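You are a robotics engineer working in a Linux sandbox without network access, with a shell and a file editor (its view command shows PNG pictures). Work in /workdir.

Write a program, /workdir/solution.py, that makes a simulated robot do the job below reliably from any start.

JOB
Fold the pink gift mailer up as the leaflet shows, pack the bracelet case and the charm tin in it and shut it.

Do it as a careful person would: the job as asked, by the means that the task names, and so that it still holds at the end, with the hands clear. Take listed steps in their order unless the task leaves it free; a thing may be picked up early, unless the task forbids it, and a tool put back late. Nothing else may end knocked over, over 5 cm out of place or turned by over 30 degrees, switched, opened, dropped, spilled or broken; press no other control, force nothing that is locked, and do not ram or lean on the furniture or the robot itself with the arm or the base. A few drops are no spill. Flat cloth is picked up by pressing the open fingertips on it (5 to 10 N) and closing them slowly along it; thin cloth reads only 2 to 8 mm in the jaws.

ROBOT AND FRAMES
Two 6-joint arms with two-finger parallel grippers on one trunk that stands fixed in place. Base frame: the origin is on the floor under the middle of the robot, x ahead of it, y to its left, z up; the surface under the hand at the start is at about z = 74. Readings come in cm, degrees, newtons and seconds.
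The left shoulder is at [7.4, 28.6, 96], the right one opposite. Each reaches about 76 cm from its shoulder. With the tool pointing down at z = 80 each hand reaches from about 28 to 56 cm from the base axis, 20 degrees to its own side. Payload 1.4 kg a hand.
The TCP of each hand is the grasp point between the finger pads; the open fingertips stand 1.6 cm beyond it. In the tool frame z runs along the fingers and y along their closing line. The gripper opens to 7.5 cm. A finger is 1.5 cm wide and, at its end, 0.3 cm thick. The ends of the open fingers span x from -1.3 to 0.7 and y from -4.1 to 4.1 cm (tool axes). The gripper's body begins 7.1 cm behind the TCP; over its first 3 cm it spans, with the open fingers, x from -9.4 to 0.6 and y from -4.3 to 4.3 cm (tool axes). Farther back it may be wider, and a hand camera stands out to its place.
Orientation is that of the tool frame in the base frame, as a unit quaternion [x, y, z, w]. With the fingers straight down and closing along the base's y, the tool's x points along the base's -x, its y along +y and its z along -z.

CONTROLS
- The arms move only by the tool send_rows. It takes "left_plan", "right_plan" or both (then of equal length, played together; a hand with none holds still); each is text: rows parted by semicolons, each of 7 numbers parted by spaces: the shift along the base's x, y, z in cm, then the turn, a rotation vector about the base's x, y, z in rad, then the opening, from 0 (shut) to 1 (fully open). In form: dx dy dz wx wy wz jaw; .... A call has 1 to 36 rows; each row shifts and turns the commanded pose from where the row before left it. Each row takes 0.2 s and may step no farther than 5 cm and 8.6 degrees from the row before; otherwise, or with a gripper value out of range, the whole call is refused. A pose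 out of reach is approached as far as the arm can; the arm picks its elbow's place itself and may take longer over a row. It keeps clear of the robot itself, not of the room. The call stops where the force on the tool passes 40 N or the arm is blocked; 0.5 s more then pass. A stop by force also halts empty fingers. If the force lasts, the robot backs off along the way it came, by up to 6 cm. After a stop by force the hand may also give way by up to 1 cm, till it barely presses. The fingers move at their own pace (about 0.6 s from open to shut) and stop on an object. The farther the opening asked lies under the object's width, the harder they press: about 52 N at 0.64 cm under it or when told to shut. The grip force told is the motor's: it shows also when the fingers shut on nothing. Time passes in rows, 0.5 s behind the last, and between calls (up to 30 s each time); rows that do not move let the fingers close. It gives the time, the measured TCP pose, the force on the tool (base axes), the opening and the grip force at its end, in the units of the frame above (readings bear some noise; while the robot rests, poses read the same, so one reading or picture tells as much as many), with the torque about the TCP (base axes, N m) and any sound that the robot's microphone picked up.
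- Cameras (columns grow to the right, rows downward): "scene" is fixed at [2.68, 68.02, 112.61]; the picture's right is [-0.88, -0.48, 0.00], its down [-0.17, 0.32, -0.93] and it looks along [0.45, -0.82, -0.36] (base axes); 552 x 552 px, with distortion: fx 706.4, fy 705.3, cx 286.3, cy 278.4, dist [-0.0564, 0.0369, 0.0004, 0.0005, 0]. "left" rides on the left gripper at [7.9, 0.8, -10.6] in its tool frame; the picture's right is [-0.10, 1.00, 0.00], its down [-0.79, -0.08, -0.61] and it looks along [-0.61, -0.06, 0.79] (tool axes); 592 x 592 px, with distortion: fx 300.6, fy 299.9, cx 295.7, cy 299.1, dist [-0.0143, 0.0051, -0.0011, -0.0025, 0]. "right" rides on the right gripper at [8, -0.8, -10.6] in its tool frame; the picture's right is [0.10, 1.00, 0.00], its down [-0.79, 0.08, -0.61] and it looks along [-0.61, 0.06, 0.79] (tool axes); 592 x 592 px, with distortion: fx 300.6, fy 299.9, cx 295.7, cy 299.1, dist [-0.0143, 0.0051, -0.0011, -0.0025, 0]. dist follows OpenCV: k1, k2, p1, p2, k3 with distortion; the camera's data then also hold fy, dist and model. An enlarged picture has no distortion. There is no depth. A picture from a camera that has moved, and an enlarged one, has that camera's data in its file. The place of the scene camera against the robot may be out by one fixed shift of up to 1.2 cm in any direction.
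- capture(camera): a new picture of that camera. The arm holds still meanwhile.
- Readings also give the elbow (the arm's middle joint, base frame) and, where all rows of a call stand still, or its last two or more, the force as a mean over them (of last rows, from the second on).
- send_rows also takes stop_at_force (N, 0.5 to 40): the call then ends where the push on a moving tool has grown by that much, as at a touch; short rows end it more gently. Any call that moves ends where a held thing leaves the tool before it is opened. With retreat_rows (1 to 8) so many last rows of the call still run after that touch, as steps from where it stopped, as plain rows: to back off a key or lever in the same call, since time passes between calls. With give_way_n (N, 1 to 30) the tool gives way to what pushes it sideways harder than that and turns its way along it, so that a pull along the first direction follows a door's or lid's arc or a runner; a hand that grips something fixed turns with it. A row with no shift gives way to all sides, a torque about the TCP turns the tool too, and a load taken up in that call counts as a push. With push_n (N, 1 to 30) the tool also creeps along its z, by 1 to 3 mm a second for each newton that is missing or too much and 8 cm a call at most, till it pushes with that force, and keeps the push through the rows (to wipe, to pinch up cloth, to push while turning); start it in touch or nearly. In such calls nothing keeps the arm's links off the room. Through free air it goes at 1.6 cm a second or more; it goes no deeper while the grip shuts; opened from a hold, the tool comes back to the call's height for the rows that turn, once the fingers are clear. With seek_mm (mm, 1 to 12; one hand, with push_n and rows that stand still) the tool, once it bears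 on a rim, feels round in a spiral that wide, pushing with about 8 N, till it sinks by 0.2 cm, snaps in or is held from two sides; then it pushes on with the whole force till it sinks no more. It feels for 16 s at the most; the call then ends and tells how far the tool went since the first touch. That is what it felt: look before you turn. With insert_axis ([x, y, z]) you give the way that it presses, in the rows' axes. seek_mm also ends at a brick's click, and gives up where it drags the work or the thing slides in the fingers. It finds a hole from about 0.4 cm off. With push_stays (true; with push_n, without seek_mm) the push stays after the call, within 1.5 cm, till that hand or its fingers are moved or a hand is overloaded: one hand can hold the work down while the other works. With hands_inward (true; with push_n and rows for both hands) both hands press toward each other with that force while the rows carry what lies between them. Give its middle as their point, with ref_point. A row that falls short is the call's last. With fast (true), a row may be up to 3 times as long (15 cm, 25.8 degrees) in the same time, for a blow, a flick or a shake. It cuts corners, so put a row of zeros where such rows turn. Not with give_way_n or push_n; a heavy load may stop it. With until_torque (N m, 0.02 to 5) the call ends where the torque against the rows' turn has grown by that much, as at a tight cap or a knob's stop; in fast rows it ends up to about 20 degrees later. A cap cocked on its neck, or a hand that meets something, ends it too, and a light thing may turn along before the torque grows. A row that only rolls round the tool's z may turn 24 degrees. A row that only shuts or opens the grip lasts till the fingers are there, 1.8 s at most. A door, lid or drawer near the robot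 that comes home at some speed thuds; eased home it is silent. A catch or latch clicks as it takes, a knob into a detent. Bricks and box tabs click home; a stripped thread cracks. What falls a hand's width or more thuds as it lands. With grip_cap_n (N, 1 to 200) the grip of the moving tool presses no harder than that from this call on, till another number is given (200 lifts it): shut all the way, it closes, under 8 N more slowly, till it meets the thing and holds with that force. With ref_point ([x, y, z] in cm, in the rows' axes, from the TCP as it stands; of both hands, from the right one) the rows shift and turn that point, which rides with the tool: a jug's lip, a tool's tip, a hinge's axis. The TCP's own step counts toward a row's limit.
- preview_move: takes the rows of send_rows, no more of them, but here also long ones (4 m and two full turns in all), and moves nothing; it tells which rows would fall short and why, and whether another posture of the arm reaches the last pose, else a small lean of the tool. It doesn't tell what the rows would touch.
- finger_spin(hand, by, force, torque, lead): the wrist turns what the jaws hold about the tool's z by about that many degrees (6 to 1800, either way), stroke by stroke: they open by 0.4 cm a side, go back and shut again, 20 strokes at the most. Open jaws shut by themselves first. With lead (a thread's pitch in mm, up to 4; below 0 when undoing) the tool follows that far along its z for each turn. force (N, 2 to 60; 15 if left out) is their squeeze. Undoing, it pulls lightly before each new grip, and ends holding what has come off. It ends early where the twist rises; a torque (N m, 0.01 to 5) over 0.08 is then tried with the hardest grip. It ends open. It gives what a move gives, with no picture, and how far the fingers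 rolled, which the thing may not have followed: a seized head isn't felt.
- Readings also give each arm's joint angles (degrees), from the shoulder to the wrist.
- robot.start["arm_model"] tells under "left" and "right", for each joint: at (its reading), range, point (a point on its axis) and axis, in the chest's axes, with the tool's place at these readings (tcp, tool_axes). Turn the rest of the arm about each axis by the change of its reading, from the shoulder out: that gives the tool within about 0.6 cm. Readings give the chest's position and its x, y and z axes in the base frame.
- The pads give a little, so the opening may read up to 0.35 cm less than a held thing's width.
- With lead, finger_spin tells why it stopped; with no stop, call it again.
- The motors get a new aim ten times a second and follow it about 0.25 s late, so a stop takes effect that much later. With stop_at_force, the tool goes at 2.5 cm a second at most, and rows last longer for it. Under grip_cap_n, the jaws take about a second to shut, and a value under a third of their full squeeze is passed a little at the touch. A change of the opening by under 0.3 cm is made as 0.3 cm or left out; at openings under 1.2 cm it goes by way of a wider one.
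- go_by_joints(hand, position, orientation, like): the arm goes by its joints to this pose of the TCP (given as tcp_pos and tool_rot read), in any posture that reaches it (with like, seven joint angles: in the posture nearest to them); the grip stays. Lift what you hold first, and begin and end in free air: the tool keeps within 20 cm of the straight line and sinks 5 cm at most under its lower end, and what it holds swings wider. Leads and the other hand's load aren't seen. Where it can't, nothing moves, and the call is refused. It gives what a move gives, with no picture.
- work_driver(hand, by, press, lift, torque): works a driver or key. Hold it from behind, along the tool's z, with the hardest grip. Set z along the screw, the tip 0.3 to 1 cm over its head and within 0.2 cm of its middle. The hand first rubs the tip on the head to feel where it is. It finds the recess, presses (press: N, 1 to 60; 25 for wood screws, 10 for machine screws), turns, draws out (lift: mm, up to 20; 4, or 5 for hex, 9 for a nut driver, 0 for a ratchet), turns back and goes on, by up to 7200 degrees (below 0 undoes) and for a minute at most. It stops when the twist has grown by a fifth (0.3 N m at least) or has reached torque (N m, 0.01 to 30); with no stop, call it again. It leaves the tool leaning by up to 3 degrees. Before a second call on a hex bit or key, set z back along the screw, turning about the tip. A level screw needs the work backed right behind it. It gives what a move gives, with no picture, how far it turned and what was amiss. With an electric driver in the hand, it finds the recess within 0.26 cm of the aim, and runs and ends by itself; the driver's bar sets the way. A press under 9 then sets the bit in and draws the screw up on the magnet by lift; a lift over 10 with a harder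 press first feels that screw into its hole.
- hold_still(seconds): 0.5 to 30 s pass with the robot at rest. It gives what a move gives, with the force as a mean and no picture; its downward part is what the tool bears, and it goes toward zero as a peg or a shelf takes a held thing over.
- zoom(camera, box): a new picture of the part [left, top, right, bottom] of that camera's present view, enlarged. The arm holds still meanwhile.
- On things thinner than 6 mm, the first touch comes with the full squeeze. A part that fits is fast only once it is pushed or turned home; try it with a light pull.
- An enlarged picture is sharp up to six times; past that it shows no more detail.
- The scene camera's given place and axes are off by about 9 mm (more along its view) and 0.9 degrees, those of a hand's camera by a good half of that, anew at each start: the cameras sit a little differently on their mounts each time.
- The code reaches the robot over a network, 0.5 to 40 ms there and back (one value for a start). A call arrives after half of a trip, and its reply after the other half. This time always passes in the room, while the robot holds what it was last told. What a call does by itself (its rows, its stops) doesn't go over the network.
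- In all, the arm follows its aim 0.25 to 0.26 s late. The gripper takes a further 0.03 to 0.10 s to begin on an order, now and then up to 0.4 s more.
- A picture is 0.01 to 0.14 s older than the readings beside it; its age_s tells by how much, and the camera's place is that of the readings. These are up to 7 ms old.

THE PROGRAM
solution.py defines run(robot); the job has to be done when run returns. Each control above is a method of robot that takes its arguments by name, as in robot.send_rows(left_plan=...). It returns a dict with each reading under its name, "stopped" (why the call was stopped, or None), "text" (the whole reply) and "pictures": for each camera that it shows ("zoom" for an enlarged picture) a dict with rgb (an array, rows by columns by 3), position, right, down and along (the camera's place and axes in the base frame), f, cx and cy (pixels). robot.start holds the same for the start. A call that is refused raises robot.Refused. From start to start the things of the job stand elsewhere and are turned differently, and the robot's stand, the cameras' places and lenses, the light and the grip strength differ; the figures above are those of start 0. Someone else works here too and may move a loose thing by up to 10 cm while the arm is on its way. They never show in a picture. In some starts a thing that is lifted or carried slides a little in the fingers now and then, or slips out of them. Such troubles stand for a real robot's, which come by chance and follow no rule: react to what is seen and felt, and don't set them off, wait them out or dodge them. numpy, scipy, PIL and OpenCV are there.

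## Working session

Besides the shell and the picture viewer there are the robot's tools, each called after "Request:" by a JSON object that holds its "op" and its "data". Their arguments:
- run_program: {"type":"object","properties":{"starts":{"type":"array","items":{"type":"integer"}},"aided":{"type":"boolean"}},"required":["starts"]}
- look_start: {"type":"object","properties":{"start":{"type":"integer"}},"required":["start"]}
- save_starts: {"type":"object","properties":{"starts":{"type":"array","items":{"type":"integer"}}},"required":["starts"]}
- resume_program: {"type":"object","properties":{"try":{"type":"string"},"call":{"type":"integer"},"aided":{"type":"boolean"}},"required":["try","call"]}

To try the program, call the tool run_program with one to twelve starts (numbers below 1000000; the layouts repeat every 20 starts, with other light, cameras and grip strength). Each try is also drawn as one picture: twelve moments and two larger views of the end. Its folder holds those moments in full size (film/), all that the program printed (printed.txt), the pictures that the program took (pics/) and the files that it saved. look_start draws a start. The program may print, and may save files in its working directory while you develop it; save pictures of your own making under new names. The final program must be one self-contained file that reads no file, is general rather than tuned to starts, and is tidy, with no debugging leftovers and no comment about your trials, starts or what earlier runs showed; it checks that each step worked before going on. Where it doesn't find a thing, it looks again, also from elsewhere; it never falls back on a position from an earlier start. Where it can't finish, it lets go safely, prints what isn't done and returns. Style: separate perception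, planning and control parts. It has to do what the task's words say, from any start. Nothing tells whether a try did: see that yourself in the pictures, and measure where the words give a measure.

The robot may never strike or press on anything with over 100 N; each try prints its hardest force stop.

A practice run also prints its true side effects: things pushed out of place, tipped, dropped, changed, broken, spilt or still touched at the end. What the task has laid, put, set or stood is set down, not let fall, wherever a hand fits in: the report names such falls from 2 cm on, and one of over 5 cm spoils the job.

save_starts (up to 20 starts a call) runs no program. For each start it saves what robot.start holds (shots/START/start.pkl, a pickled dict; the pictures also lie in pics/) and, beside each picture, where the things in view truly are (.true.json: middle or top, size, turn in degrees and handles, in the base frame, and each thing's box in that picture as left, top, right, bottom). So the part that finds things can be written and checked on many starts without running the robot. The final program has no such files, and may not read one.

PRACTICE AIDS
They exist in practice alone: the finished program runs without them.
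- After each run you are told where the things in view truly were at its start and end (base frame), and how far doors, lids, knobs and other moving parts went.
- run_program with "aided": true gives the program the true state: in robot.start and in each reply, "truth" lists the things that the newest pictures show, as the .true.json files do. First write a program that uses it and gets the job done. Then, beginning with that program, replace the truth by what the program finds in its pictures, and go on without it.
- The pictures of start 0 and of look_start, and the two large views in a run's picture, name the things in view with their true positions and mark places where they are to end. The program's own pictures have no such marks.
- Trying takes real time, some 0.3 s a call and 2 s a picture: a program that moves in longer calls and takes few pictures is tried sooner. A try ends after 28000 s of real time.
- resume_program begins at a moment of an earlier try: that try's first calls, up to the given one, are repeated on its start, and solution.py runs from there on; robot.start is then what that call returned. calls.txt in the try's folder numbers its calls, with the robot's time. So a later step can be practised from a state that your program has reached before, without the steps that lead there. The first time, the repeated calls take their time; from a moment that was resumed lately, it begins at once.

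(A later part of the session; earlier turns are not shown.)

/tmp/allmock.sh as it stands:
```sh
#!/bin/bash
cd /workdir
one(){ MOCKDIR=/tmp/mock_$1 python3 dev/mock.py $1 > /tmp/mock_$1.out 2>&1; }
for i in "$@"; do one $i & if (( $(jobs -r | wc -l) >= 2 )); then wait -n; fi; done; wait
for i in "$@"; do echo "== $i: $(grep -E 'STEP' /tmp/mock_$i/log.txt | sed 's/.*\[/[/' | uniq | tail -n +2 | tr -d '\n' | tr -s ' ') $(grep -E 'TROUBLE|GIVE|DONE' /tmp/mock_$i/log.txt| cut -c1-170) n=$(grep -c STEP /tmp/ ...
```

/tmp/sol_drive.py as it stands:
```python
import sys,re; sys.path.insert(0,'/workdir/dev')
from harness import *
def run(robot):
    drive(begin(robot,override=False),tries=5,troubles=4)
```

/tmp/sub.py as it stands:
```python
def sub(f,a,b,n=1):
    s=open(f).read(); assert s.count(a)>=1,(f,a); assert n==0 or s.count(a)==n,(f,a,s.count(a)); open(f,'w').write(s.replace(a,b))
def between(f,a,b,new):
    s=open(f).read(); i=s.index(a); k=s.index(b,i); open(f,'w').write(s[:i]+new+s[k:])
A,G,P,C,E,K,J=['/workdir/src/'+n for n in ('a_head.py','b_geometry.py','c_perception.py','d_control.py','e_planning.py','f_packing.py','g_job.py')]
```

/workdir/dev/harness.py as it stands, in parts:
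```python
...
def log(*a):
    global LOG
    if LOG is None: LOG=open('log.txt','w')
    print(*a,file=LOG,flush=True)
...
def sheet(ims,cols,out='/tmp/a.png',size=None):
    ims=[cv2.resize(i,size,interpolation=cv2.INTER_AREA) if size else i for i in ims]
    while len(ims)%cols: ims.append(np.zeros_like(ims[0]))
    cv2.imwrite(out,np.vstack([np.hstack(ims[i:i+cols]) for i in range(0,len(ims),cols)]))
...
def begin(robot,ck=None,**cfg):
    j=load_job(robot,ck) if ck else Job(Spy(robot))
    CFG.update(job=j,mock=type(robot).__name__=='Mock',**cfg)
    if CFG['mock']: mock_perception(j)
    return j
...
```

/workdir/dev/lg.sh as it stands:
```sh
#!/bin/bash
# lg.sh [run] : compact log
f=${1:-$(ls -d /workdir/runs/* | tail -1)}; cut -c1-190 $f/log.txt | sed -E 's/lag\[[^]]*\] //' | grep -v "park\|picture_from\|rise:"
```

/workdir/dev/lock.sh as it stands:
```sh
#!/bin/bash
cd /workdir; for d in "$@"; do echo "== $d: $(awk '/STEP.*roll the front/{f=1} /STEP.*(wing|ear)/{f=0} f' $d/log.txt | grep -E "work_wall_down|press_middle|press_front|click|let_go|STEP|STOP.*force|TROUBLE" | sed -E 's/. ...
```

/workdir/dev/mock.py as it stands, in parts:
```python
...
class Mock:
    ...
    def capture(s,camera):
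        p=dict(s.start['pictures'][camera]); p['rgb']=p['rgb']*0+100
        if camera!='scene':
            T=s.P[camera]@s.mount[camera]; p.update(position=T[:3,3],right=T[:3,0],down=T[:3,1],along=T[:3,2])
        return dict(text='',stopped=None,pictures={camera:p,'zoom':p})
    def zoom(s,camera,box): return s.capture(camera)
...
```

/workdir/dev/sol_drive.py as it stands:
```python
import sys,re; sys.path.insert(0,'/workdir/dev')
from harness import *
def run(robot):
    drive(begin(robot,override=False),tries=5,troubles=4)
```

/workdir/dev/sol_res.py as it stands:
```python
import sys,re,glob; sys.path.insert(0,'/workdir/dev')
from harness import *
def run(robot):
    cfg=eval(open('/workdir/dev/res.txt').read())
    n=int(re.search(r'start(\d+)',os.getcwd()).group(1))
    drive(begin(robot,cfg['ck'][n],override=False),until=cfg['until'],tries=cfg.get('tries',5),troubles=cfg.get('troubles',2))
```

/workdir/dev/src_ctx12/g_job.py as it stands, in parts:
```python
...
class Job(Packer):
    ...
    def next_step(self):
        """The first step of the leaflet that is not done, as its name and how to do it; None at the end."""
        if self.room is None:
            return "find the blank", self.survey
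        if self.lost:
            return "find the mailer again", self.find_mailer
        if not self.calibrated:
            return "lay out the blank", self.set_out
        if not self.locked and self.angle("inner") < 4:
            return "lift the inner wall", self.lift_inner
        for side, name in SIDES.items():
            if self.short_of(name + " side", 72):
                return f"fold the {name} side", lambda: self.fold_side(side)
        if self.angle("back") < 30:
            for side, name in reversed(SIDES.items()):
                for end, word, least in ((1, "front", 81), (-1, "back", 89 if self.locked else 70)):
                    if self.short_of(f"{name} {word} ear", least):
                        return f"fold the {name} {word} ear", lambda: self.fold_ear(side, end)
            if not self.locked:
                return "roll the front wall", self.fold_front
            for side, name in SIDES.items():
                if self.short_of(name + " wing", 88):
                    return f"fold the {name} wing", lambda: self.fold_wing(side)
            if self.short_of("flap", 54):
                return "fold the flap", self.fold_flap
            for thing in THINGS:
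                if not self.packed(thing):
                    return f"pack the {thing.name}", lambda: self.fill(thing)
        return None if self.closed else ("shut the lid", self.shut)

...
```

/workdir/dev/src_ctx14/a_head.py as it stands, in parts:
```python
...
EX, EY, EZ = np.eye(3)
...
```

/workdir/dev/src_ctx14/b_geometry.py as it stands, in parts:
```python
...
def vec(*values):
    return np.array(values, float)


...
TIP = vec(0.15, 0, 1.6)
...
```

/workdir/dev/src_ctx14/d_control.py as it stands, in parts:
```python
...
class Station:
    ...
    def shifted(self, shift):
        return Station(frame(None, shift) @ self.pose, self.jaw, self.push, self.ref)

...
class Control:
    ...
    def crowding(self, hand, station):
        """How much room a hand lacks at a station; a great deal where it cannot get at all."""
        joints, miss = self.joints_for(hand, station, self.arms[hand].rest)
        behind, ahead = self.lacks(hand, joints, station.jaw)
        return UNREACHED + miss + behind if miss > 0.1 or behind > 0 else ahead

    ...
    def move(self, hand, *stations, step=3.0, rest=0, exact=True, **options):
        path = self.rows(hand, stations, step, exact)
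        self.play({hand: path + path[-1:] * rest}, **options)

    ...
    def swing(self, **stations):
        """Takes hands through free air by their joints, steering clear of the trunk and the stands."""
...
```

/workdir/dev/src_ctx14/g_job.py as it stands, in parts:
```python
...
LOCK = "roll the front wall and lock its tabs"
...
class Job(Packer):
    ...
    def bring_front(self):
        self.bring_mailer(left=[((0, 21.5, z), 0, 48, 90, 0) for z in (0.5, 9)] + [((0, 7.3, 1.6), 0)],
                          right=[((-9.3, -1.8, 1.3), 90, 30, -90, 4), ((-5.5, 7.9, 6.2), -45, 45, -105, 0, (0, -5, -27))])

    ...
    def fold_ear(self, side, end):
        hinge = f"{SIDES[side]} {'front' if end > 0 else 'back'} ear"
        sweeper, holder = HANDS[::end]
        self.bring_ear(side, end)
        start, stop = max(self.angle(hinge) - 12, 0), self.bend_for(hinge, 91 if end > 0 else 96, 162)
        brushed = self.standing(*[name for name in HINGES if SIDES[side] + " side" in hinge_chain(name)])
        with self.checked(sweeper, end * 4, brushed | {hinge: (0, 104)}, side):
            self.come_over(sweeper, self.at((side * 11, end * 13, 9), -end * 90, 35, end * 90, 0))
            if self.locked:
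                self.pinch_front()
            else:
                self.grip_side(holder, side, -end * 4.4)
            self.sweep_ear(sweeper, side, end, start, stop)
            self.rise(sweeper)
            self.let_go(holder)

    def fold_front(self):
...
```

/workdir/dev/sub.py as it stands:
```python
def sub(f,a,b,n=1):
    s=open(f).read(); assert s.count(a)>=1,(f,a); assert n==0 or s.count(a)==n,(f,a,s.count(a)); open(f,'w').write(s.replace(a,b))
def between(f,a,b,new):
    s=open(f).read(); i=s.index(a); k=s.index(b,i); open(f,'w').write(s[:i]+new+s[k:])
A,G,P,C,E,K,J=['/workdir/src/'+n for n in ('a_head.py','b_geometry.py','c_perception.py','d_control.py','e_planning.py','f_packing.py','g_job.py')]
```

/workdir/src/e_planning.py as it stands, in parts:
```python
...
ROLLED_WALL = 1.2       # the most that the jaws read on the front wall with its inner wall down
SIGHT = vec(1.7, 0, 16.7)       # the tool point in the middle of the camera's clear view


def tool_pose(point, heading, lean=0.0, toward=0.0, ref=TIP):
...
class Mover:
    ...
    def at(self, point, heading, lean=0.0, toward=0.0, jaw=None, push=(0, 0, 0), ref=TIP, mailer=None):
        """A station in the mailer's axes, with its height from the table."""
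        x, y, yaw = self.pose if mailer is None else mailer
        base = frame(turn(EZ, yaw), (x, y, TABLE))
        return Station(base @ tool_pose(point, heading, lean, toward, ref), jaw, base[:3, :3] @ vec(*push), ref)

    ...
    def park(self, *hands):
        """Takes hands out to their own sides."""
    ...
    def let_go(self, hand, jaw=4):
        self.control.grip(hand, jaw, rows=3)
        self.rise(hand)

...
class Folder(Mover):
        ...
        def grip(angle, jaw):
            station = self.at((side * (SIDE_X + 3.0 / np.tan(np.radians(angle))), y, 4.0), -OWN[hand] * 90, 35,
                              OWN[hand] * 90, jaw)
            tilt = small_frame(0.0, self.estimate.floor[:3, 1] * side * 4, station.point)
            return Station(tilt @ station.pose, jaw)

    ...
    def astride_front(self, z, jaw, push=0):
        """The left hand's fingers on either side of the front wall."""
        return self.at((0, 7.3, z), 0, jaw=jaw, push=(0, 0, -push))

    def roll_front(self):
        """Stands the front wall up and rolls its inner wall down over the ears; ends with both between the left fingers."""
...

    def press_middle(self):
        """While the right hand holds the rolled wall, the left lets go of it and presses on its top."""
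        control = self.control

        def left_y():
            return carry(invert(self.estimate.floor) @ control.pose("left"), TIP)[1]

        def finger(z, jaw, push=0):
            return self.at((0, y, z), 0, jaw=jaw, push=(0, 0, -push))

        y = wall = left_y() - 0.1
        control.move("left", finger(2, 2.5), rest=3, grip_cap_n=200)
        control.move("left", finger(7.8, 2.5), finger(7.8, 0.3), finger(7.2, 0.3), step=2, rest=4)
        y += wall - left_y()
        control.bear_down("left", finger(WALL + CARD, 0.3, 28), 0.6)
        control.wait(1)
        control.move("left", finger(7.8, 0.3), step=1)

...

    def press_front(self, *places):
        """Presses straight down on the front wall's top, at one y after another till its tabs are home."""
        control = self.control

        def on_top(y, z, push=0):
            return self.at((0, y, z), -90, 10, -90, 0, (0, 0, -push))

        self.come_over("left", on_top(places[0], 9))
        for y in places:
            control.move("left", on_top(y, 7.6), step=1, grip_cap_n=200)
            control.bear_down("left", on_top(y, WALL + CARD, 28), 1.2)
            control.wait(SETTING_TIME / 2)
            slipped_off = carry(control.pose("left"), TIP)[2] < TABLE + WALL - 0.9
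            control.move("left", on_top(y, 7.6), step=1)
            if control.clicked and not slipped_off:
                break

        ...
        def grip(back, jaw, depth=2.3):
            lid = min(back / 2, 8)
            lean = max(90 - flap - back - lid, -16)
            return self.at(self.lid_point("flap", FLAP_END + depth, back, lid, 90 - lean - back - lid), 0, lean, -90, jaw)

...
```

View /tmp/a.png

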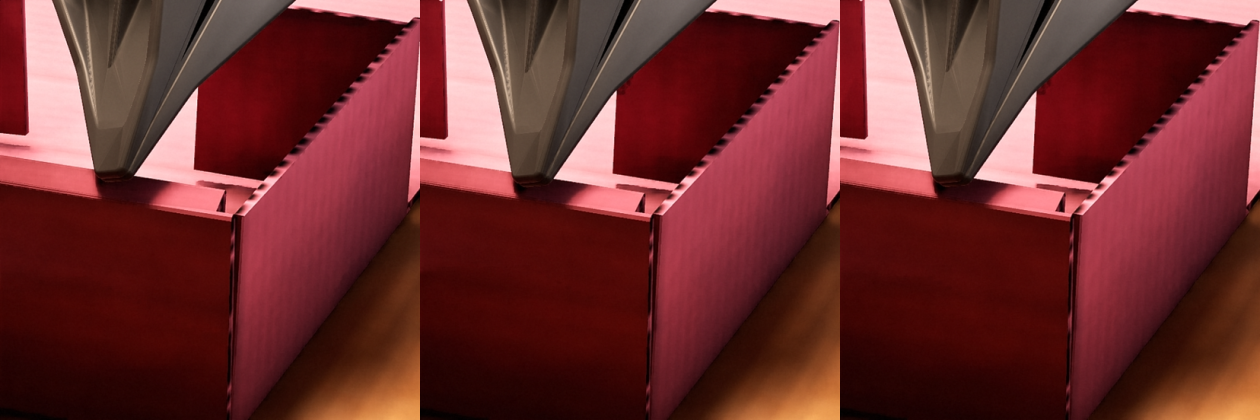

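```bash
cd /workdir; grep -n -i -B3 -A22 "heel" dev/src_ctx13/e_planning.py | head -90; python - <<'EOF'
import pickle
s=pickle.load(open('/workdir/shots/0/start.pkl','rb')); print(s['arm_model']['right']['range'], s['arm_model']['right']['at'])
EOF
```

```text
385-        """The left hand's fingers on either side of the front wall."""
386-        return self.at((0, 7.3, z), 0, jaw=jaw, push=(0, 0, -push))
387-
388:    def heel_on_front(self, z, jaw, push=0):
389:        """The same, leant along the wall so that the heel of the gripper comes down on its top."""
390:        return self.at((5.8, 7.3, z), 0, 27, 0, jaw, (0, 0, -push), HEEL)
391-
392-    def roll_front(self):
393-        """Stands the front wall up and rolls its inner wall down over the ears; ends with both between the left fingers."""
394-        control = self.control
395-
396-        def side_grip(x, z, jaw, push=0):
397-            return self.at((-x, -1.8, z), 90, 30, -90, jaw, (0, 0, -push))
398-
399-        def finger(y, z, gap=0.0, which=-1):
400-            return self.at((0, y, z), 0, 48, 90, gap, ref=fingertip(which, gap))
401-
402-        def on_inner(roll, inner, radius, lean):
403-            """One fingertip presses the inner wall while the other backs the front wall."""
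404-            panel = self.folded("inner", front=90, roll=roll, inner=inner)
405-            point = carry(panel, (0, INNER_Y + radius, -0.3))
406-            gap = np.clip((7.95 - point[1]) / cos(lean) + 0.6, 3 if roll + inner < 140 else 0, JAW)
407-            return self.at(point, 0, lean, 90, gap, 18 / (radius + 0.6) * panel[:3, 2], fingertip(-1, gap))
408-
409-        flat = self.angle("front") < 25
410-        self.come_over("left", finger(21.5, 9))
411-        self.come_over("right", side_grip(9.3, 8, 4))
412-        control.move("right", side_grip(9.3, 1.6, 4), step=2, grip_cap_n=40)
--
425-            control.move("left", on_inner(*stage), step=0.5)
426-        control.move("left", self.astride_front(2.3, 1.4), rest=3, grip_cap_n=12)
427-        control.move("left", self.astride_front(1.8, 0.2), rest=6, step=0.6, grip_cap_n=20)
428:        control.move("left", self.astride_front(2.3, 1.3), self.heel_on_front(7.3, 1.3), step=1, grip_cap_n=12)
429-        control.move("right", side_grip(SIDE_X, 1.3, 3), rest=3)
430-        control.move("right", side_grip(SIDE_X, 9, 3))
431-
432-    def work_wall_down(self):
433-        """The right hand bears on top of the rolled wall while the left works the inner wall to and fro."""
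434-        control = self.control
435-
436-        def on_top(z, push=0):
437-            return self.at((-5.5, 7.9, z), -45, 45, -105, 0, (0, -0.2 * push, -push))
438-
439-        control.swing(right=on_top(11).shifted(-6 * EY))
440-        control.move("right", on_top(8))
441-        control.move("right", on_top(6.5), step=0.5)
442-        for push, squeeze in ((14, 10), (21, 10), (27, 10), (27, 16), (29, 8), (30, 12)):
443-            control.move("right", on_top(6.2, push), step=0.5, rest=1)
444-            control.move("left", self.astride_front(2.0, 1.3), rest=4, grip_cap_n=60)
445-            if control.clicked:
446-                break
447-            control.move("left", self.astride_front(2.0, 0.2), rest=6, grip_cap_n=squeeze)
448-            control.move("left", self.astride_front(1.6, 0.2, 15), rest=2)
449-        control.move("right", on_top(6.5), on_top(9), on_top(11).shifted(-8 * EY))
450-        self.park("right")
[[-148.0, 173.0], [-88.0, 118.0], [0.0, 0.0], [2.0, 175.0], [-88.0, 88.0], [2.0, 178.0], [-118.0, 118.0]] [5.8, 15.94, 0.0, 92.72, 70.86, 89.54, 5.29]
```

```bash
cd /workdir; cat > solution.py <<'EOF'
import sys,re,glob; sys.path.insert(0,'/workdir/dev')
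from harness import *
def snap(j,ims,point,w=60):
    r=j.control.robot.r; s=r.capture(camera='scene')['pictures']['scene']
    d=point-np.array(s['position']); z=d@s['along']; u=s['cx']+s['f']*(d@s['right'])/z; v=s['cy']+s['f']*(d@s['down'])/z
    ims.append(r.zoom(camera='scene',box=[int(u-w),int(v-w),int(u+w),int(v+w)])['pictures']['zoom']['rgb'][...,::-1].copy())
def run(robot):
    j=begin(robot,'/workdir/runs/075_start124/ck_401.pkl',override=False); c=j.control
    j.bring_front(); j.roll_front(); ims=[]
    def on_top(z, push=0, y=7.0): return j.at((-5.5, y, z), -15, 60, -105, 0, (0, -0.1 * push, -push), TIP+(-0.3,-0.72,-1.2))
    log('crowd',c.crowding('right',on_top(6.2,26)),c.crowding('right',on_top(11).shifted(-6*EY)))
    c.swing(right=on_top(11).shifted(-6 * EY))
    c.move("right", on_top(8)); c.move("right", on_top(6.7), step=0.5)
    for push in (14,21,26):
        c.move("right", on_top(6.3, push), step=0.5, rest=1)
        c.move("left", j.astride_front(2.0, 1.3), rest=4, grip_cap_n=60)
        c.move("left", j.astride_front(2.0, 0.2), rest=6, grip_cap_n=10)
        c.move("left", j.astride_front(1.6, 0.2, 15), rest=2)
        snap(j,ims,on_top(7).point,60 if push<26 else 150)
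    c.move("right", on_top(6.7), on_top(9), step=1)
    sheet(ims,3,'/tmp/a.png',(420,420))
EOF
```

```text
(no output)
```

Request:
{"op": "resume_program", "data": {"try": "075_start124", "call": 401, "aided": true}}

```text
start 124: the program ran to its end; ended at 770 s after 46 calls; force stops 0; side effects: gift mailer front is still touched; gift mailer inner is still touched; picture: runs/083_start124/film.png
truly, at the start (base frame, cm): pink gift mailer middle [45.8, 0.4, 74.1], turned 177.0 degrees; bracelet case middle [65.1, -44.0, 74.9], turned 55.0 degrees; pink gift mailer inside top [45.8, 0.2, 74.3], turned 177.0 degrees; charm tin middle [39.6, 29.4, 74.8], turned -91.0 degrees; pink gift mailer right front ear middle [34.8, 11.2, 74.2], turned to 0.0 degrees (shut 90.0, open 0.0); pink gift mailer right side middle [34.3, 1.0, 74.1], turned to 0.0 degrees (shut 90.0, open 0.0); pink gift mailer front wall middle [46.3, 10.9, 74.1], turned to -0.0 degrees (shut 90.0, open 0.0); pink gift mailer wall top middle [46.5, 14.1, 74.2], turned to -0.0 degrees (shut 90.0, open 0.0); pink gift mailer inner wall middle [46.6, 17.2, 74.2], turned to -0.0 degrees (shut 90.0, open 0.0); pink gift mailer right back ear middle [33.8, -9.3, 74.1], turned to 0.0 degrees (shut 90.0, open 0.0); pink gift mailer lid flap middle [44.3, -29.6, 74.1], turned to -0.0 degrees (shut 90.0, open 0.0); pink gift mailer right lid wing middle [34.4, -19.9, 74.1], turned to 0.0 degrees (shut 90.0, open 0.0); pink gift mailer back wall middle [45.3, -10.1, 74.1], turned to -0.0 degrees (shut 90.0, open 0.0); pink gift mailer lid middle [44.8, -20.1, 74.1], turned to 0.0 degrees (shut 90.0, open 0.0); pink gift mailer left front ear middle [57.8, 10.1, 74.2], turned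 to 0.0 degrees (shut 90.0, open 0.0); pink gift mailer left side middle [57.3, -0.2, 74.1], turned to 0.0 degrees (shut 90.0, open 0.0)
truly, at the end (base frame, cm): pink gift mailer middle [40.4, 6.0, 74.2], turned 178.0 degrees; bracelet case middle [65.1, -44.0, 74.9], turned 55.0 degrees; pink gift mailer inside top [40.4, 5.9, 74.3], turned 178.0 degrees; charm tin middle [39.8, 35.0, 74.8], turned -91.0 degrees; pink gift mailer inner wall middle [40.7, 13.0, 77.2], turned to 105.4 degrees (shut 90.0, open 0.0); pink gift mailer front wall middle [40.7, 13.7, 77.0], turned to 90.0 degrees (shut 90.0, open 0.0); pink gift mailer wall top middle [40.7, 13.3, 79.9], turned to 74.8 degrees (shut 90.0, open 0.0); pink gift mailer right front ear middle [34.9, 13.6, 77.1], turned to 89.6 degrees (shut 90.0, open 0.0); pink gift mailer left front ear middle [46.5, 13.1, 77.1], turned to 89.6 degrees (shut 90.0, open 0.0); pink gift mailer right side middle [31.7, 6.4, 77.0], turned to 88.6 degrees (shut 90.0, open 0.0); pink gift mailer left side middle [49.1, 5.7, 77.0], turned to 88.6 degrees (shut 90.0, open 0.0); pink gift mailer right back ear middle [34.3, -0.9, 77.1], turned to 93.1 degrees (shut 90.0, open 0.0); pink gift mailer left back ear middle [45.8, -1.7, 77.1], turned to 87.5 degrees (shut 90.0, open 0.0); pink gift mailer back wall middle [39.9, -4.5, 74.2], turned to -0.2 degrees (shut 90.0, open 0.0); pink gift mailer lid middle [39.5, -14.5, 74.1], turned to 0.1 degrees (shut 90.0, open 0.0); pink gift mailer right lid wing middle [29.1, -14.4, 74.2], turned to 0.2 degrees (shut 90.0, open 0.0)
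truly, parts that move: pink gift mailer right front ear turns from 90 (shut) to 0 (open) degrees: 0 at the start, 0 to 102.2 on the way, 89.6 at the end; pink gift mailer right side turns from 90 (shut) to 0 (open) degrees: 0 at the start, 0 to 90.1 on the way, 88.6 at the end; pink gift mailer front wall turns from 90 (shut) to 0 (open) degrees: -0 at the start, -0 to 90.9 on the way, 90 at the end; pink gift mailer wall top turns from 90 (shut) to 0 (open) degrees: -0 at the start, -0 to 74.8 on the way, 74.8 at the end; pink gift mailer inner wall turns from 90 (shut) to 0 (open) degrees: -0 at the start, -0 to 121.7 on the way, 105.4 at the end; pink gift mailer right back ear turns from 90 (shut) to 0 (open) degrees: 0 at the start, 0 to 93.2 on the way, 93.1 at the end; pink gift mailer lid flap turns from 90 (shut) to 0 (open) degrees: -0 at the start, -0 to -0 on the way, -0 at the end; pink gift mailer right lid wing turns from 90 (shut) to 0 (open) degrees: 0 at the start, 0 to 0.2 on the way, 0.2 at the end
```

View /tmp/a.png

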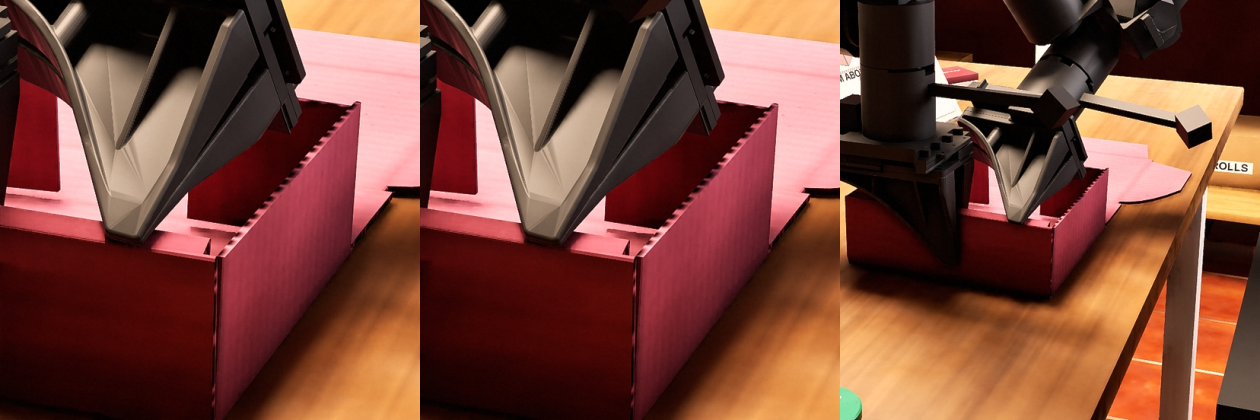

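```bash
cd /workdir; dev/lg.sh | awk '/crowd/{f=1} f' | cut -c1-150
```

```text
crowd 0 0
  #426   r[-5.3 0.8 10.8] F[0. -0. 3.] | R=60 I=119
  #427   r[-6. 6.8 8. ] F[-3. -4. 2.] | 
  #428   r[-5.8 6.8 6.7] F[-3. -3. 4.] | 
  #429   r[-5.8 6.5 5.5] F[-3. -3. 15.] box 40.3 5.9 74.3 y-3 t1 | R=61 I=118 B=-1
  #430   l[0. 7.2 1.9] F[-2. 1. 2.] w1.31 g2 | R=64 I=111 nS=89
  #431   l[0.1 7.4 1.9] F[-3. 2. 2.] w0.86 g30 | R=65 I=115
  #432   l[0. 7.5 1.6] F[2. -0. 23.] w0.86 g30 | 
  #433   r[-5.8 6.4 5.3] F[-3. -3. 19.] | 
  #434   l[0. 7.3 1.5] F[1. -0. -3.] w1.27 g1 | R=70 I=108
  #435   l[0. 7.3 1.6] F[-4. 2. -0.] w1.07 g6 box 40.4 6.0 74.3 y-2 t1 | 
  #436   l[0.1 7.4 1.1] F[-1. 0. 12.] w1.07 g7 box 40.4 6.0 74.2 y-3 t1 | 
  #437   r[-6. 6.2 4.9] F[1. -0. 21.] box 40.4 6.0 74.2 y-3 t0 | 
  #438   l[0. 7.4 1.6] F[6. -2. -3.] w1.33 g0 | R=75 I=104 B=-0 fS=89
  #439   l[0.1 7.4 1.7] F[1. -0. -0.] w0.88 g20 box 40.4 6.0 74.2 y-2 t0 | I=106
  #440   l[0.1 7.4 1.4] F[2. -0. 18.] w0.88 g19 | 
  #441   r[-5.4 7.1 9.1] F[4. 4. -4.] | 
```

```bash
cd /workdir; sed -i 's/def on_top(z, push=0, y=7.0): return .*/def on_top(z, push=0, y=7.0): return j.at((-4.6, y, z), -25, 64, -105, 0, (0, -0.1 * push, -push), TIP+(-1.2,-0.9,-2.0))/' solution.py
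```

```text
(no output)
```

Request:
{"op": "resume_program", "data": {"try": "075_start124", "call": 401, "aided": true}}

```text
start 124: the program ran to its end; ended at 774 s after 48 calls; force stops 0; side effects: gift mailer front is still touched; gift mailer inner is still touched; picture: runs/084_start124/film.png
truly, at the start (base frame, cm): pink gift mailer middle [45.8, 0.4, 74.1], turned 177.0 degrees; bracelet case middle [65.1, -44.0, 74.9], turned 55.0 degrees; pink gift mailer inside top [45.8, 0.2, 74.3], turned 177.0 degrees; charm tin middle [39.6, 29.4, 74.8], turned -91.0 degrees; pink gift mailer right front ear middle [34.8, 11.2, 74.2], turned to 0.0 degrees (shut 90.0, open 0.0); pink gift mailer right side middle [34.3, 1.0, 74.1], turned to 0.0 degrees (shut 90.0, open 0.0); pink gift mailer front wall middle [46.3, 10.9, 74.1], turned to -0.0 degrees (shut 90.0, open 0.0); pink gift mailer wall top middle [46.5, 14.1, 74.2], turned to -0.0 degrees (shut 90.0, open 0.0); pink gift mailer inner wall middle [46.6, 17.2, 74.2], turned to -0.0 degrees (shut 90.0, open 0.0); pink gift mailer right back ear middle [33.8, -9.3, 74.1], turned to 0.0 degrees (shut 90.0, open 0.0); pink gift mailer lid flap middle [44.3, -29.6, 74.1], turned to -0.0 degrees (shut 90.0, open 0.0); pink gift mailer right lid wing middle [34.4, -19.9, 74.1], turned to 0.0 degrees (shut 90.0, open 0.0); pink gift mailer back wall middle [45.3, -10.1, 74.1], turned to -0.0 degrees (shut 90.0, open 0.0); pink gift mailer lid middle [44.8, -20.1, 74.1], turned to 0.0 degrees (shut 90.0, open 0.0); pink gift mailer left front ear middle [57.8, 10.1, 74.2], turned to 0.0 degrees (shut 90.0, open 0.0); pink gift mailer left side middle [57.3, -0.2, 74.1],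 turned to 0.0 degrees (shut 90.0, open 0.0)
truly, at the end (base frame, cm): pink gift mailer middle [40.2, 6.4, 74.1], turned 178.0 degrees; bracelet case middle [65.1, -44.0, 74.9], turned 55.0 degrees; pink gift mailer inside top [40.2, 6.2, 74.3], turned 178.0 degrees; charm tin middle [39.8, 35.0, 74.8], turned -91.0 degrees; pink gift mailer front wall middle [40.4, 14.0, 77.0], turned to 90.1 degrees (shut 90.0, open 0.0); pink gift mailer inner wall middle [40.4, 13.3, 77.1], turned to 96.9 degrees (shut 90.0, open 0.0); pink gift mailer wall top middle [40.4, 13.6, 79.9], turned to 83.5 degrees (shut 90.0, open 0.0); pink gift mailer right front ear middle [34.7, 13.9, 77.1], turned to 89.7 degrees (shut 90.0, open 0.0); pink gift mailer left front ear middle [46.2, 13.5, 77.1], turned to 89.7 degrees (shut 90.0, open 0.0); pink gift mailer right side middle [31.5, 6.6, 77.0], turned to 89.0 degrees (shut 90.0, open 0.0); pink gift mailer left side middle [48.9, 6.1, 77.0], turned to 89.0 degrees (shut 90.0, open 0.0); pink gift mailer right back ear middle [34.2, -0.6, 77.1], turned to 93.1 degrees (shut 90.0, open 0.0); pink gift mailer left back ear middle [45.7, -1.3, 77.1], turned to 87.5 degrees (shut 90.0, open 0.0); pink gift mailer back wall middle [39.9, -4.2, 74.1], turned to -0.0 degrees (shut 90.0, open 0.0); pink gift mailer lid middle [39.5, -14.2, 74.1], turned to 0.0 degrees (shut 90.0, open 0.0); pink gift mailer right lid wing middle [29.2, -14.2, 74.2], turned to 0.2 degrees (shut 90.0, open 0.0)
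truly, parts that move: pink gift mailer right front ear turns from 90 (shut) to 0 (open) degrees: 0 at the start, 0 to 99.9 on the way, 89.7 at the end; pink gift mailer right side turns from 90 (shut) to 0 (open) degrees: 0 at the start, 0 to 90.4 on the way, 89 at the end; pink gift mailer front wall turns from 90 (shut) to 0 (open) degrees: -0 at the start, -0 to 90.8 on the way, 90.1 at the end; pink gift mailer wall top turns from 90 (shut) to 0 (open) degrees: -0 at the start, -0 to 83.5 on the way, 83.5 at the end; pink gift mailer inner wall turns from 90 (shut) to 0 (open) degrees: -0 at the start, -0 to 124.3 on the way, 96.9 at the end; pink gift mailer right back ear turns from 90 (shut) to 0 (open) degrees: 0 at the start, 0 to 93.2 on the way, 93.1 at the end; pink gift mailer lid flap turns from 90 (shut) to 0 (open) degrees: -0 at the start, -0 to -0 on the way, -0 at the end; pink gift mailer right lid wing turns from 90 (shut) to 0 (open) degrees: 0 at the start, 0 to 0.2 on the way, 0.2 at the end
```

View /tmp/a.png

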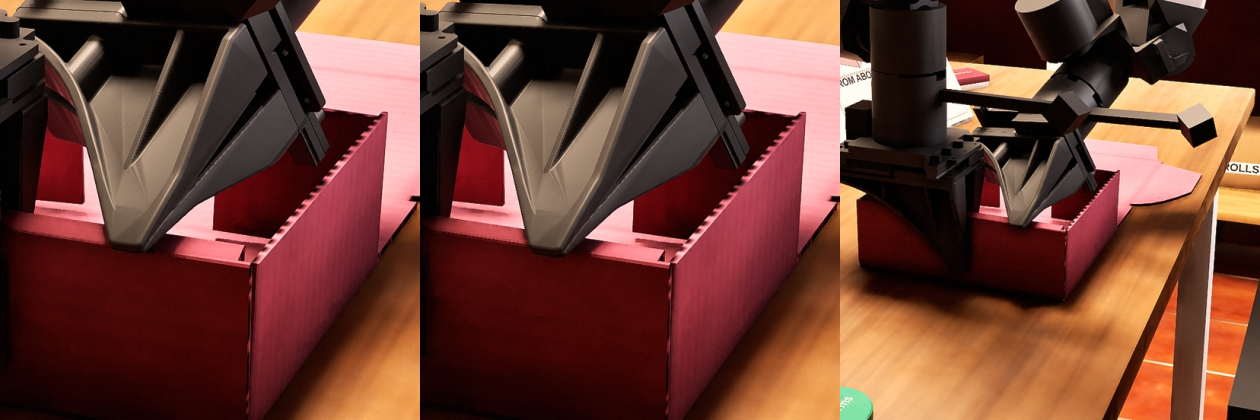

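```bash
cd /workdir; dev/lg.sh | awk '/crowd/{f=1} f' | cut -c1-150
```

```text
crowd 0 0
  #428   r[-4.5 0.9 10.8] F[0. 0. 3.] | fS=88
  #429   r[-5. 6.8 7.9] F[-2. -2. 3.] | 
  #430   r[-4.8 6.8 6.7] F[-2. -4. 4.] | 
  #431   r[-4.9 6.5 5.6] F[-1. -1. 14.] | R=60 I=119
  #432   l[-0.1 7.5 2. ] F[-0. 1. 1.] w1.30 g1 | I=114 nS=88
  #433   l[-0.1 7.6 2. ] F[-5. 2. 0.] w0.91 g6 | R=62 I=117
  #434   l[-0. 7.7 1.3] F[-3. 1. 11.] w0.92 g7 | R=67 I=113
  #435   r[-5.1 6.3 5.1] F[-2. -2. 18.] | R=74 I=107
  TEXT 436 heard: click, click
  #436   l[-0. 7.6 1.7] F[1. -0. -4.] w1.31 g0 | R=80 I=99
  #437   l[-0. 7.6 1.7] F[-4. 2. -1.] w0.88 g30 | 
  #438   l[0. 7.7 1.4] F[2. -0. 15.] w0.88 g31 | 
  #439   r[-5.1 6.2 4.8] F[-4. -3. 23.] | fS=89 nS=89
  #440   l[0. 7.6 1.8] F[2. -1. -2.] w1.27 g0 | 
  #441   l[0. 7.6 1.8] F[1. 1. -0.] w0.94 g8 | R=82
  #442   l[0.1 7.7 1.2] F[-0. -0. 12.] w0.95 g9 | R=83 I=97
  #443   r[-4.5 7.1 9.2] F[4. 3. -6.] | 
```

```bash
cd /workdir; cat > /tmp/e.py <<'EOF'
import sys; sys.path.insert(0,'/workdir/dev')
from sub import *
between(E,'    def press_middle(self):','    def press_front(self, *places):','''    def across_front(self, z, push=0, lean=64):
        """The flank of a right finger laid across the top of the rolled wall."""
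        return self.at((-4.4, 7.0, z), -25, lean, -105, 0, (0, -0.1 * push, -push), FLANK)

    def work_wall_down(self):
        """The right hand bears on top of the rolled wall while the left works the inner wall to and fro over its slots."""
        control = self.control
        control.swing(right=self.across_front(11).shifted(-6 * EY))
        control.move("right", self.across_front(8))
        control.move("right", self.across_front(6.7), step=0.5)
        for push, lean, squeeze in ((14, 64, 10), (21, 64, 10), (26, 64, 10), (26, 66, 10), (29, 66, 20), (29, 68, 10), (32, 68, 30)):
            control.move("right", self.across_front(6.3, push, lean), step=0.5, rest=1)
            control.move("left", self.astride_front(2.0, 1.3), rest=4, grip_cap_n=60)
            control.move("left", self.astride_front(2.0, 0.2), rest=6, grip_cap_n=squeeze)
            control.move("left", self.astride_front(1.6, 0.2, 15), rest=2)
            if control.clicked:
                break
        control.grip("left", 0.2, rows=2, grip_cap_n=40)
        control.move("right", self.across_front(6.7), self.across_front(9), step=1)
        control.move("right", self.across_front(11).shifted(-8 * EY))
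        self.park("right")
        control.move("left", self.astride_front(2.0, 2.5), rest=3, grip_cap_n=60)
        self.let_go("left", 4)

''')
sub(E,'''SIGHT = vec(1.7, 0, 16.7)       # the tool point in the middle of the camera's clear view
''','''SIGHT = vec(1.7, 0, 16.7)       # the tool point in the middle of the camera's clear view
FLANK = TIP + (-1.2, -0.9, -2.0)        # a tool point on the outside of a shut finger
''')
sub(J,'''((-5.5, 7.9, 6.2), -45, 45, -105, 0, (0, -5, -27))])''','''((-4.4, 7, 6.3), -25, 66, -105, 0, (0, -3, -29), FLANK)])''')
sub(J,'''            if self.locked:
                self.park("right")
            else:
                self.roll_front()
                self.work_wall_down()
            self.press_front(7.6, 8.1, 7.2)
            self.seated = self.control.clicked or (self.locked and self.tries[LOCK] > 3)
''','''            if not self.locked:
                self.roll_front()
                self.work_wall_down()
            if self.locked or self.control.clicked:
                self.park("right")
                self.press_front(7.6, 8.1, 7.2)
                self.seated = self.control.clicked or self.tries[LOCK] > 3
''')
EOF
python /tmp/e.py; cp dev/sol_res.py solution.py; cat dev/allmock.sh; sed -i 's/press_middle|//' dev/lock.sh
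cat > /tmp/r.py <<'EOF'
import sys; sys.path.insert(0,'/workdir/dev')
from harness import *
import pickle
d=pickle.load(open('/workdir/runs/075_start124/ck_401.pkl','rb')); j=d['obj']; c=j.control; c.room=None
for y in (3.5,6,9,12,14):
    print(y,[ '%.0f'%max(c.crowding('right',j.at((-4.4,7,z),-25,l,-105,0,(0,-0.1*p,-p),FLANK,mailer=vec(x,y,yaw))) for z,l,p in ((6.3,68,32),(6.3,64,14),(9,64,0)) for yaw in (-4,4)) for x in range(28,46,2)],
     [ '%.0f'%max(c.crowding('right',j.at((-5.5,7.9,z),-45,45,-105,0,(0,-0.2*p,-p),mailer=vec(x,y,yaw))) for z,l,p in ((6.3,68,27),(6.3,64,14),(9,64,0)) for yaw in (-4,4)) for x in range(28,46,2)])
EOF
python /tmp/r.py
```

```text
#!/bin/bash
cd /workdir
one(){ SOL=/tmp/sol_mock.py MOCKDIR=/tmp/mock_$1 python3 dev/mock.py $1 > /tmp/mock_$1.out 2>&1; }
for i in "$@"; do one $i & if (( $(jobs -r | wc -l) >= 2 )); then wait -n; fi; done; wait
for i in "$@"; do echo "== $i: $(grep -E 'STEP' /tmp/mock_$i/log.txt | sed 's/.*\[/[/' | uniq | tail -n +2 | tr -d '\n' | tr -s ' ') $(grep -E 'TROUBLE|GIVE|DONE' /tmp/mock_$i/log.txt| cut -c1-170) n=$(grep -c STEP /tmp/mock_$i/log.txt)"; awk '/CLOSE/{for(i=1;i<=NF;i++){if($i=="hands")h=$(i+1); if($i=="body")b=$(i+1); if($i=="table")t=$(i+1); if($i=="stand")s=$(i+1)} if(h<3.5||b<0.5||t<0.7||s<0)print} /Error|Traceback/{print}' /tmp/mock_$i.out | head -${NL:-3}; done
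3.5 ['27', '25', '23', '21', '0', '0', '0', '0', '0'] ['25', '23', '21', '0', '0', '0', '0', '0', '0']
6 ['27', '25', '23', '21', '0', '0', '0', '0', '0'] ['25', '23', '21', '0', '0', '0', '0', '0', '0']
9 ['27', '25', '24', '22', '0', '0', '0', '0', '0'] ['26', '23', '21', '0', '0', '0', '0', '0', '0']
12 ['27', '25', '24', '22', '0', '0', '0', '0', '0'] ['26', '23', '21', '0', '0', '0', '0', '0', '0']
14 ['27', '25', '24', '22', '0', '0', '0', '0', '0'] ['26', '24', '21', '0', '0', '0', '0', '0', '0']
```

```bash
cd /workdir; cat /tmp/sol_mock.py; NL=4 dev/allmock.sh 3 11 13 2 10 0 1 7 2>&1 | cut -c1-260
```

```text
import sys,re; sys.path.insert(0,'/workdir/dev')
from harness import *
def run(robot): drive(begin(robot),tries=5,troubles=4)
== 3: [31.2 3.2 10. ][29. 6. 0.][40. 6. 0.][37. 6. 0.][31. 6. 0.][38. 6. 0.][31. 6. 0.][39. 6. 0.] DONE #807 t=1138 n=19
CLOSE call 299 ['right'] hands 2.8 body 4.2 table 7.2 stand 12.4 fold_front:121 > work_wall_down:450
CLOSE call 300 ['right'] hands 2.4 body 4.2 table 5.9 stand 12.1 fold_front:121 > work_wall_down:451
CLOSE call 301 ['right'] hands 2.7 body 3.5 table 2.0 stand 11.8 fold_front:121 > work_wall_down:453
CLOSE call 302 ['left'] hands 3.2 body 11.5 table 10.9 stand 3.5 fold_front:121 > work_wall_down:454
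== 11: [ 32.3 -1.7 -12. ][28. 6. 0.][40. 6. 0.][36. 6. 0.][31. 6. 0.][38. 6. 0.][31. 6. 0.][39. 6. 0.] DONE #809 t=1151 n=18
CLOSE call 254 ['right'] hands 3.4 body 13.1 table 4.3 stand 5.8 fold_ear:110 > sweep_ear:385
CLOSE call 309 ['right'] hands 2.8 body 4.2 table 7.2 stand 11.9 fold_front:121 > work_wall_down:450
CLOSE call 310 ['right'] hands 2.4 body 4.2 table 5.9 stand 11.6 fold_front:121 > work_wall_down:451
CLOSE call 311 ['right'] hands 2.7 body 3.5 table 2.0 stand 11.3 fold_front:121 > work_wall_down:453
== 13: [36.3 -1.9 10. ][28. 6. 0.][40. 6. 0.][36. 6. 0.][30. 6. 0.][38. 6. 0.][30. 6. 0.][39. 6. 0.] DONE #827 t=1179 n=19
CLOSE call 40 ['right'] hands 20.7 body 21.1 table 6.7 stand -0.1 set_out:75 > bring_side:41 > bring_mailer:38 > slide_mailer:141
CLOSE call 257 ['right'] hands 3.4 body 12.1 table 4.3 stand 6.1 fold_ear:110 > sweep_ear:385
CLOSE call 313 ['right'] hands 2.8 body 4.2 table 7.2 stand 11.1 fold_front:121 > work_wall_down:450
CLOSE call 314 ['right'] hands 2.4 body 4.2 table 5.9 stand 10.8 fold_front:121 > work_wall_down:451
== 2: [33.1 -1. 25. ][30. 6. 0.][40. 6. 0.][38. 6. 0.][32. 6. 0.][38. 6. 0.][32. 6. 0.][39. 6. 0.] DONE #820 t=1145 n=18
CLOSE call 315 ['right'] hands 2.8 body 4.2 table 7.2 stand 13.4 fold_front:121 > work_wall_down:450
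CLOSE call 316 ['right'] hands 2.4 body 4.2 table 5.9 stand 13.1 fold_front:121 > work_wall_down:451
CLOSE call 317 ['right'] hands 2.7 body 3.5 table 2.0 stand 12.8 fold_front:121 > work_wall_down:453
CLOSE call 318 ['left'] hands 3.2 body 11.5 table 10.9 stand 4.5 fold_front:121 > work_wall_down:454
== 10: [32.3 10.9 -7. ][30. 6. 0.][40. 6. 0.][38. 6. 0.][32. 6. 0.][38. 6. 0.][32. 6. 0.][39. 6. 0.] DONE #820 t=1148 n=18
CLOSE call 315 ['right'] hands 2.8 body 4.2 table 7.2 stand 13.4 fold_front:121 > work_wall_down:450
CLOSE call 316 ['right'] hands 2.4 body 4.2 table 5.9 stand 13.1 fold_front:121 > work_wall_down:451
CLOSE call 317 ['right'] hands 2.7 body 3.5 table 2.0 stand 12.8 fold_front:121 > work_wall_down:453
CLOSE call 318 ['left'] hands 3.2 body 11.5 table 10.9 stand 4.5 fold_front:121 > work_wall_down:454
== 0: [ 41.2 -7.4 -25. ][35. 6. 0.][40. 6. 0.][37. 6. 0.][39. 6. 0.] DONE #736 t=1034 n=18
CLOSE call 271 ['right'] hands 2.8 body 3.2 table 7.2 stand 19.4 fold_front:121 > work_wall_down:450
CLOSE call 272 ['right'] hands 2.4 body 3.2 table 5.9 stand 19.1 fold_front:121 > work_wall_down:451
CLOSE call 273 ['right'] hands 2.7 body 2.5 table 2.0 stand 18.8 fold_front:121 > work_wall_down:453
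CLOSE call 274 ['left'] hands 3.2 body 10.5 table 10.9 stand 10.5 fold_front:121 > work_wall_down:454
== 1: [43.4 15.3 29. ][41. 12. 0.][41. 6. 0.] DONE #707 t=993 n=18
CLOSE call 1 ['left', 'right'] hands 50.5 body -0.9 table 26.8 stand 9.0 survey:250 > pictures_of_table:229 > park:129
CLOSE call 234 ['right'] hands 2.8 body 7.2 table 7.4 stand 24.2 fold_front:121 > work_wall_down:450
CLOSE call 235 ['right'] hands 2.5 body 7.2 table 6.1 stand 23.9 fold_front:121 > work_wall_down:451
CLOSE call 236 ['right'] hands 2.7 body 6.5 table 1.6 stand 23.4 fold_front:121 > work_wall_down:453
== 7: [35.2 -0.4 -1. ][33. 6. 0.][40. 6. 0.][35. 6. 0.][38. 6. 0.][35. 6. 0.][39. 6. 0.] DONE #803 t=1122 n=18
CLOSE call 301 ['right'] hands 2.8 body 4.2 table 7.2 stand 16.4 fold_front:121 > work_wall_down:450
CLOSE call 302 ['right'] hands 2.4 body 4.2 table 5.9 stand 16.1 fold_front:121 > work_wall_down:451
CLOSE call 303 ['right'] hands 2.7 body 3.5 table 2.0 stand 15.8 fold_front:121 > work_wall_down:453
CLOSE call 304 ['left'] hands 3.2 body 11.5 table 10.9 stand 7.5 fold_front:121 > work_wall_down:454
```

```bash
cd /workdir; cp dev/sol_drive.py solution.py
```

```text
(no output)
```

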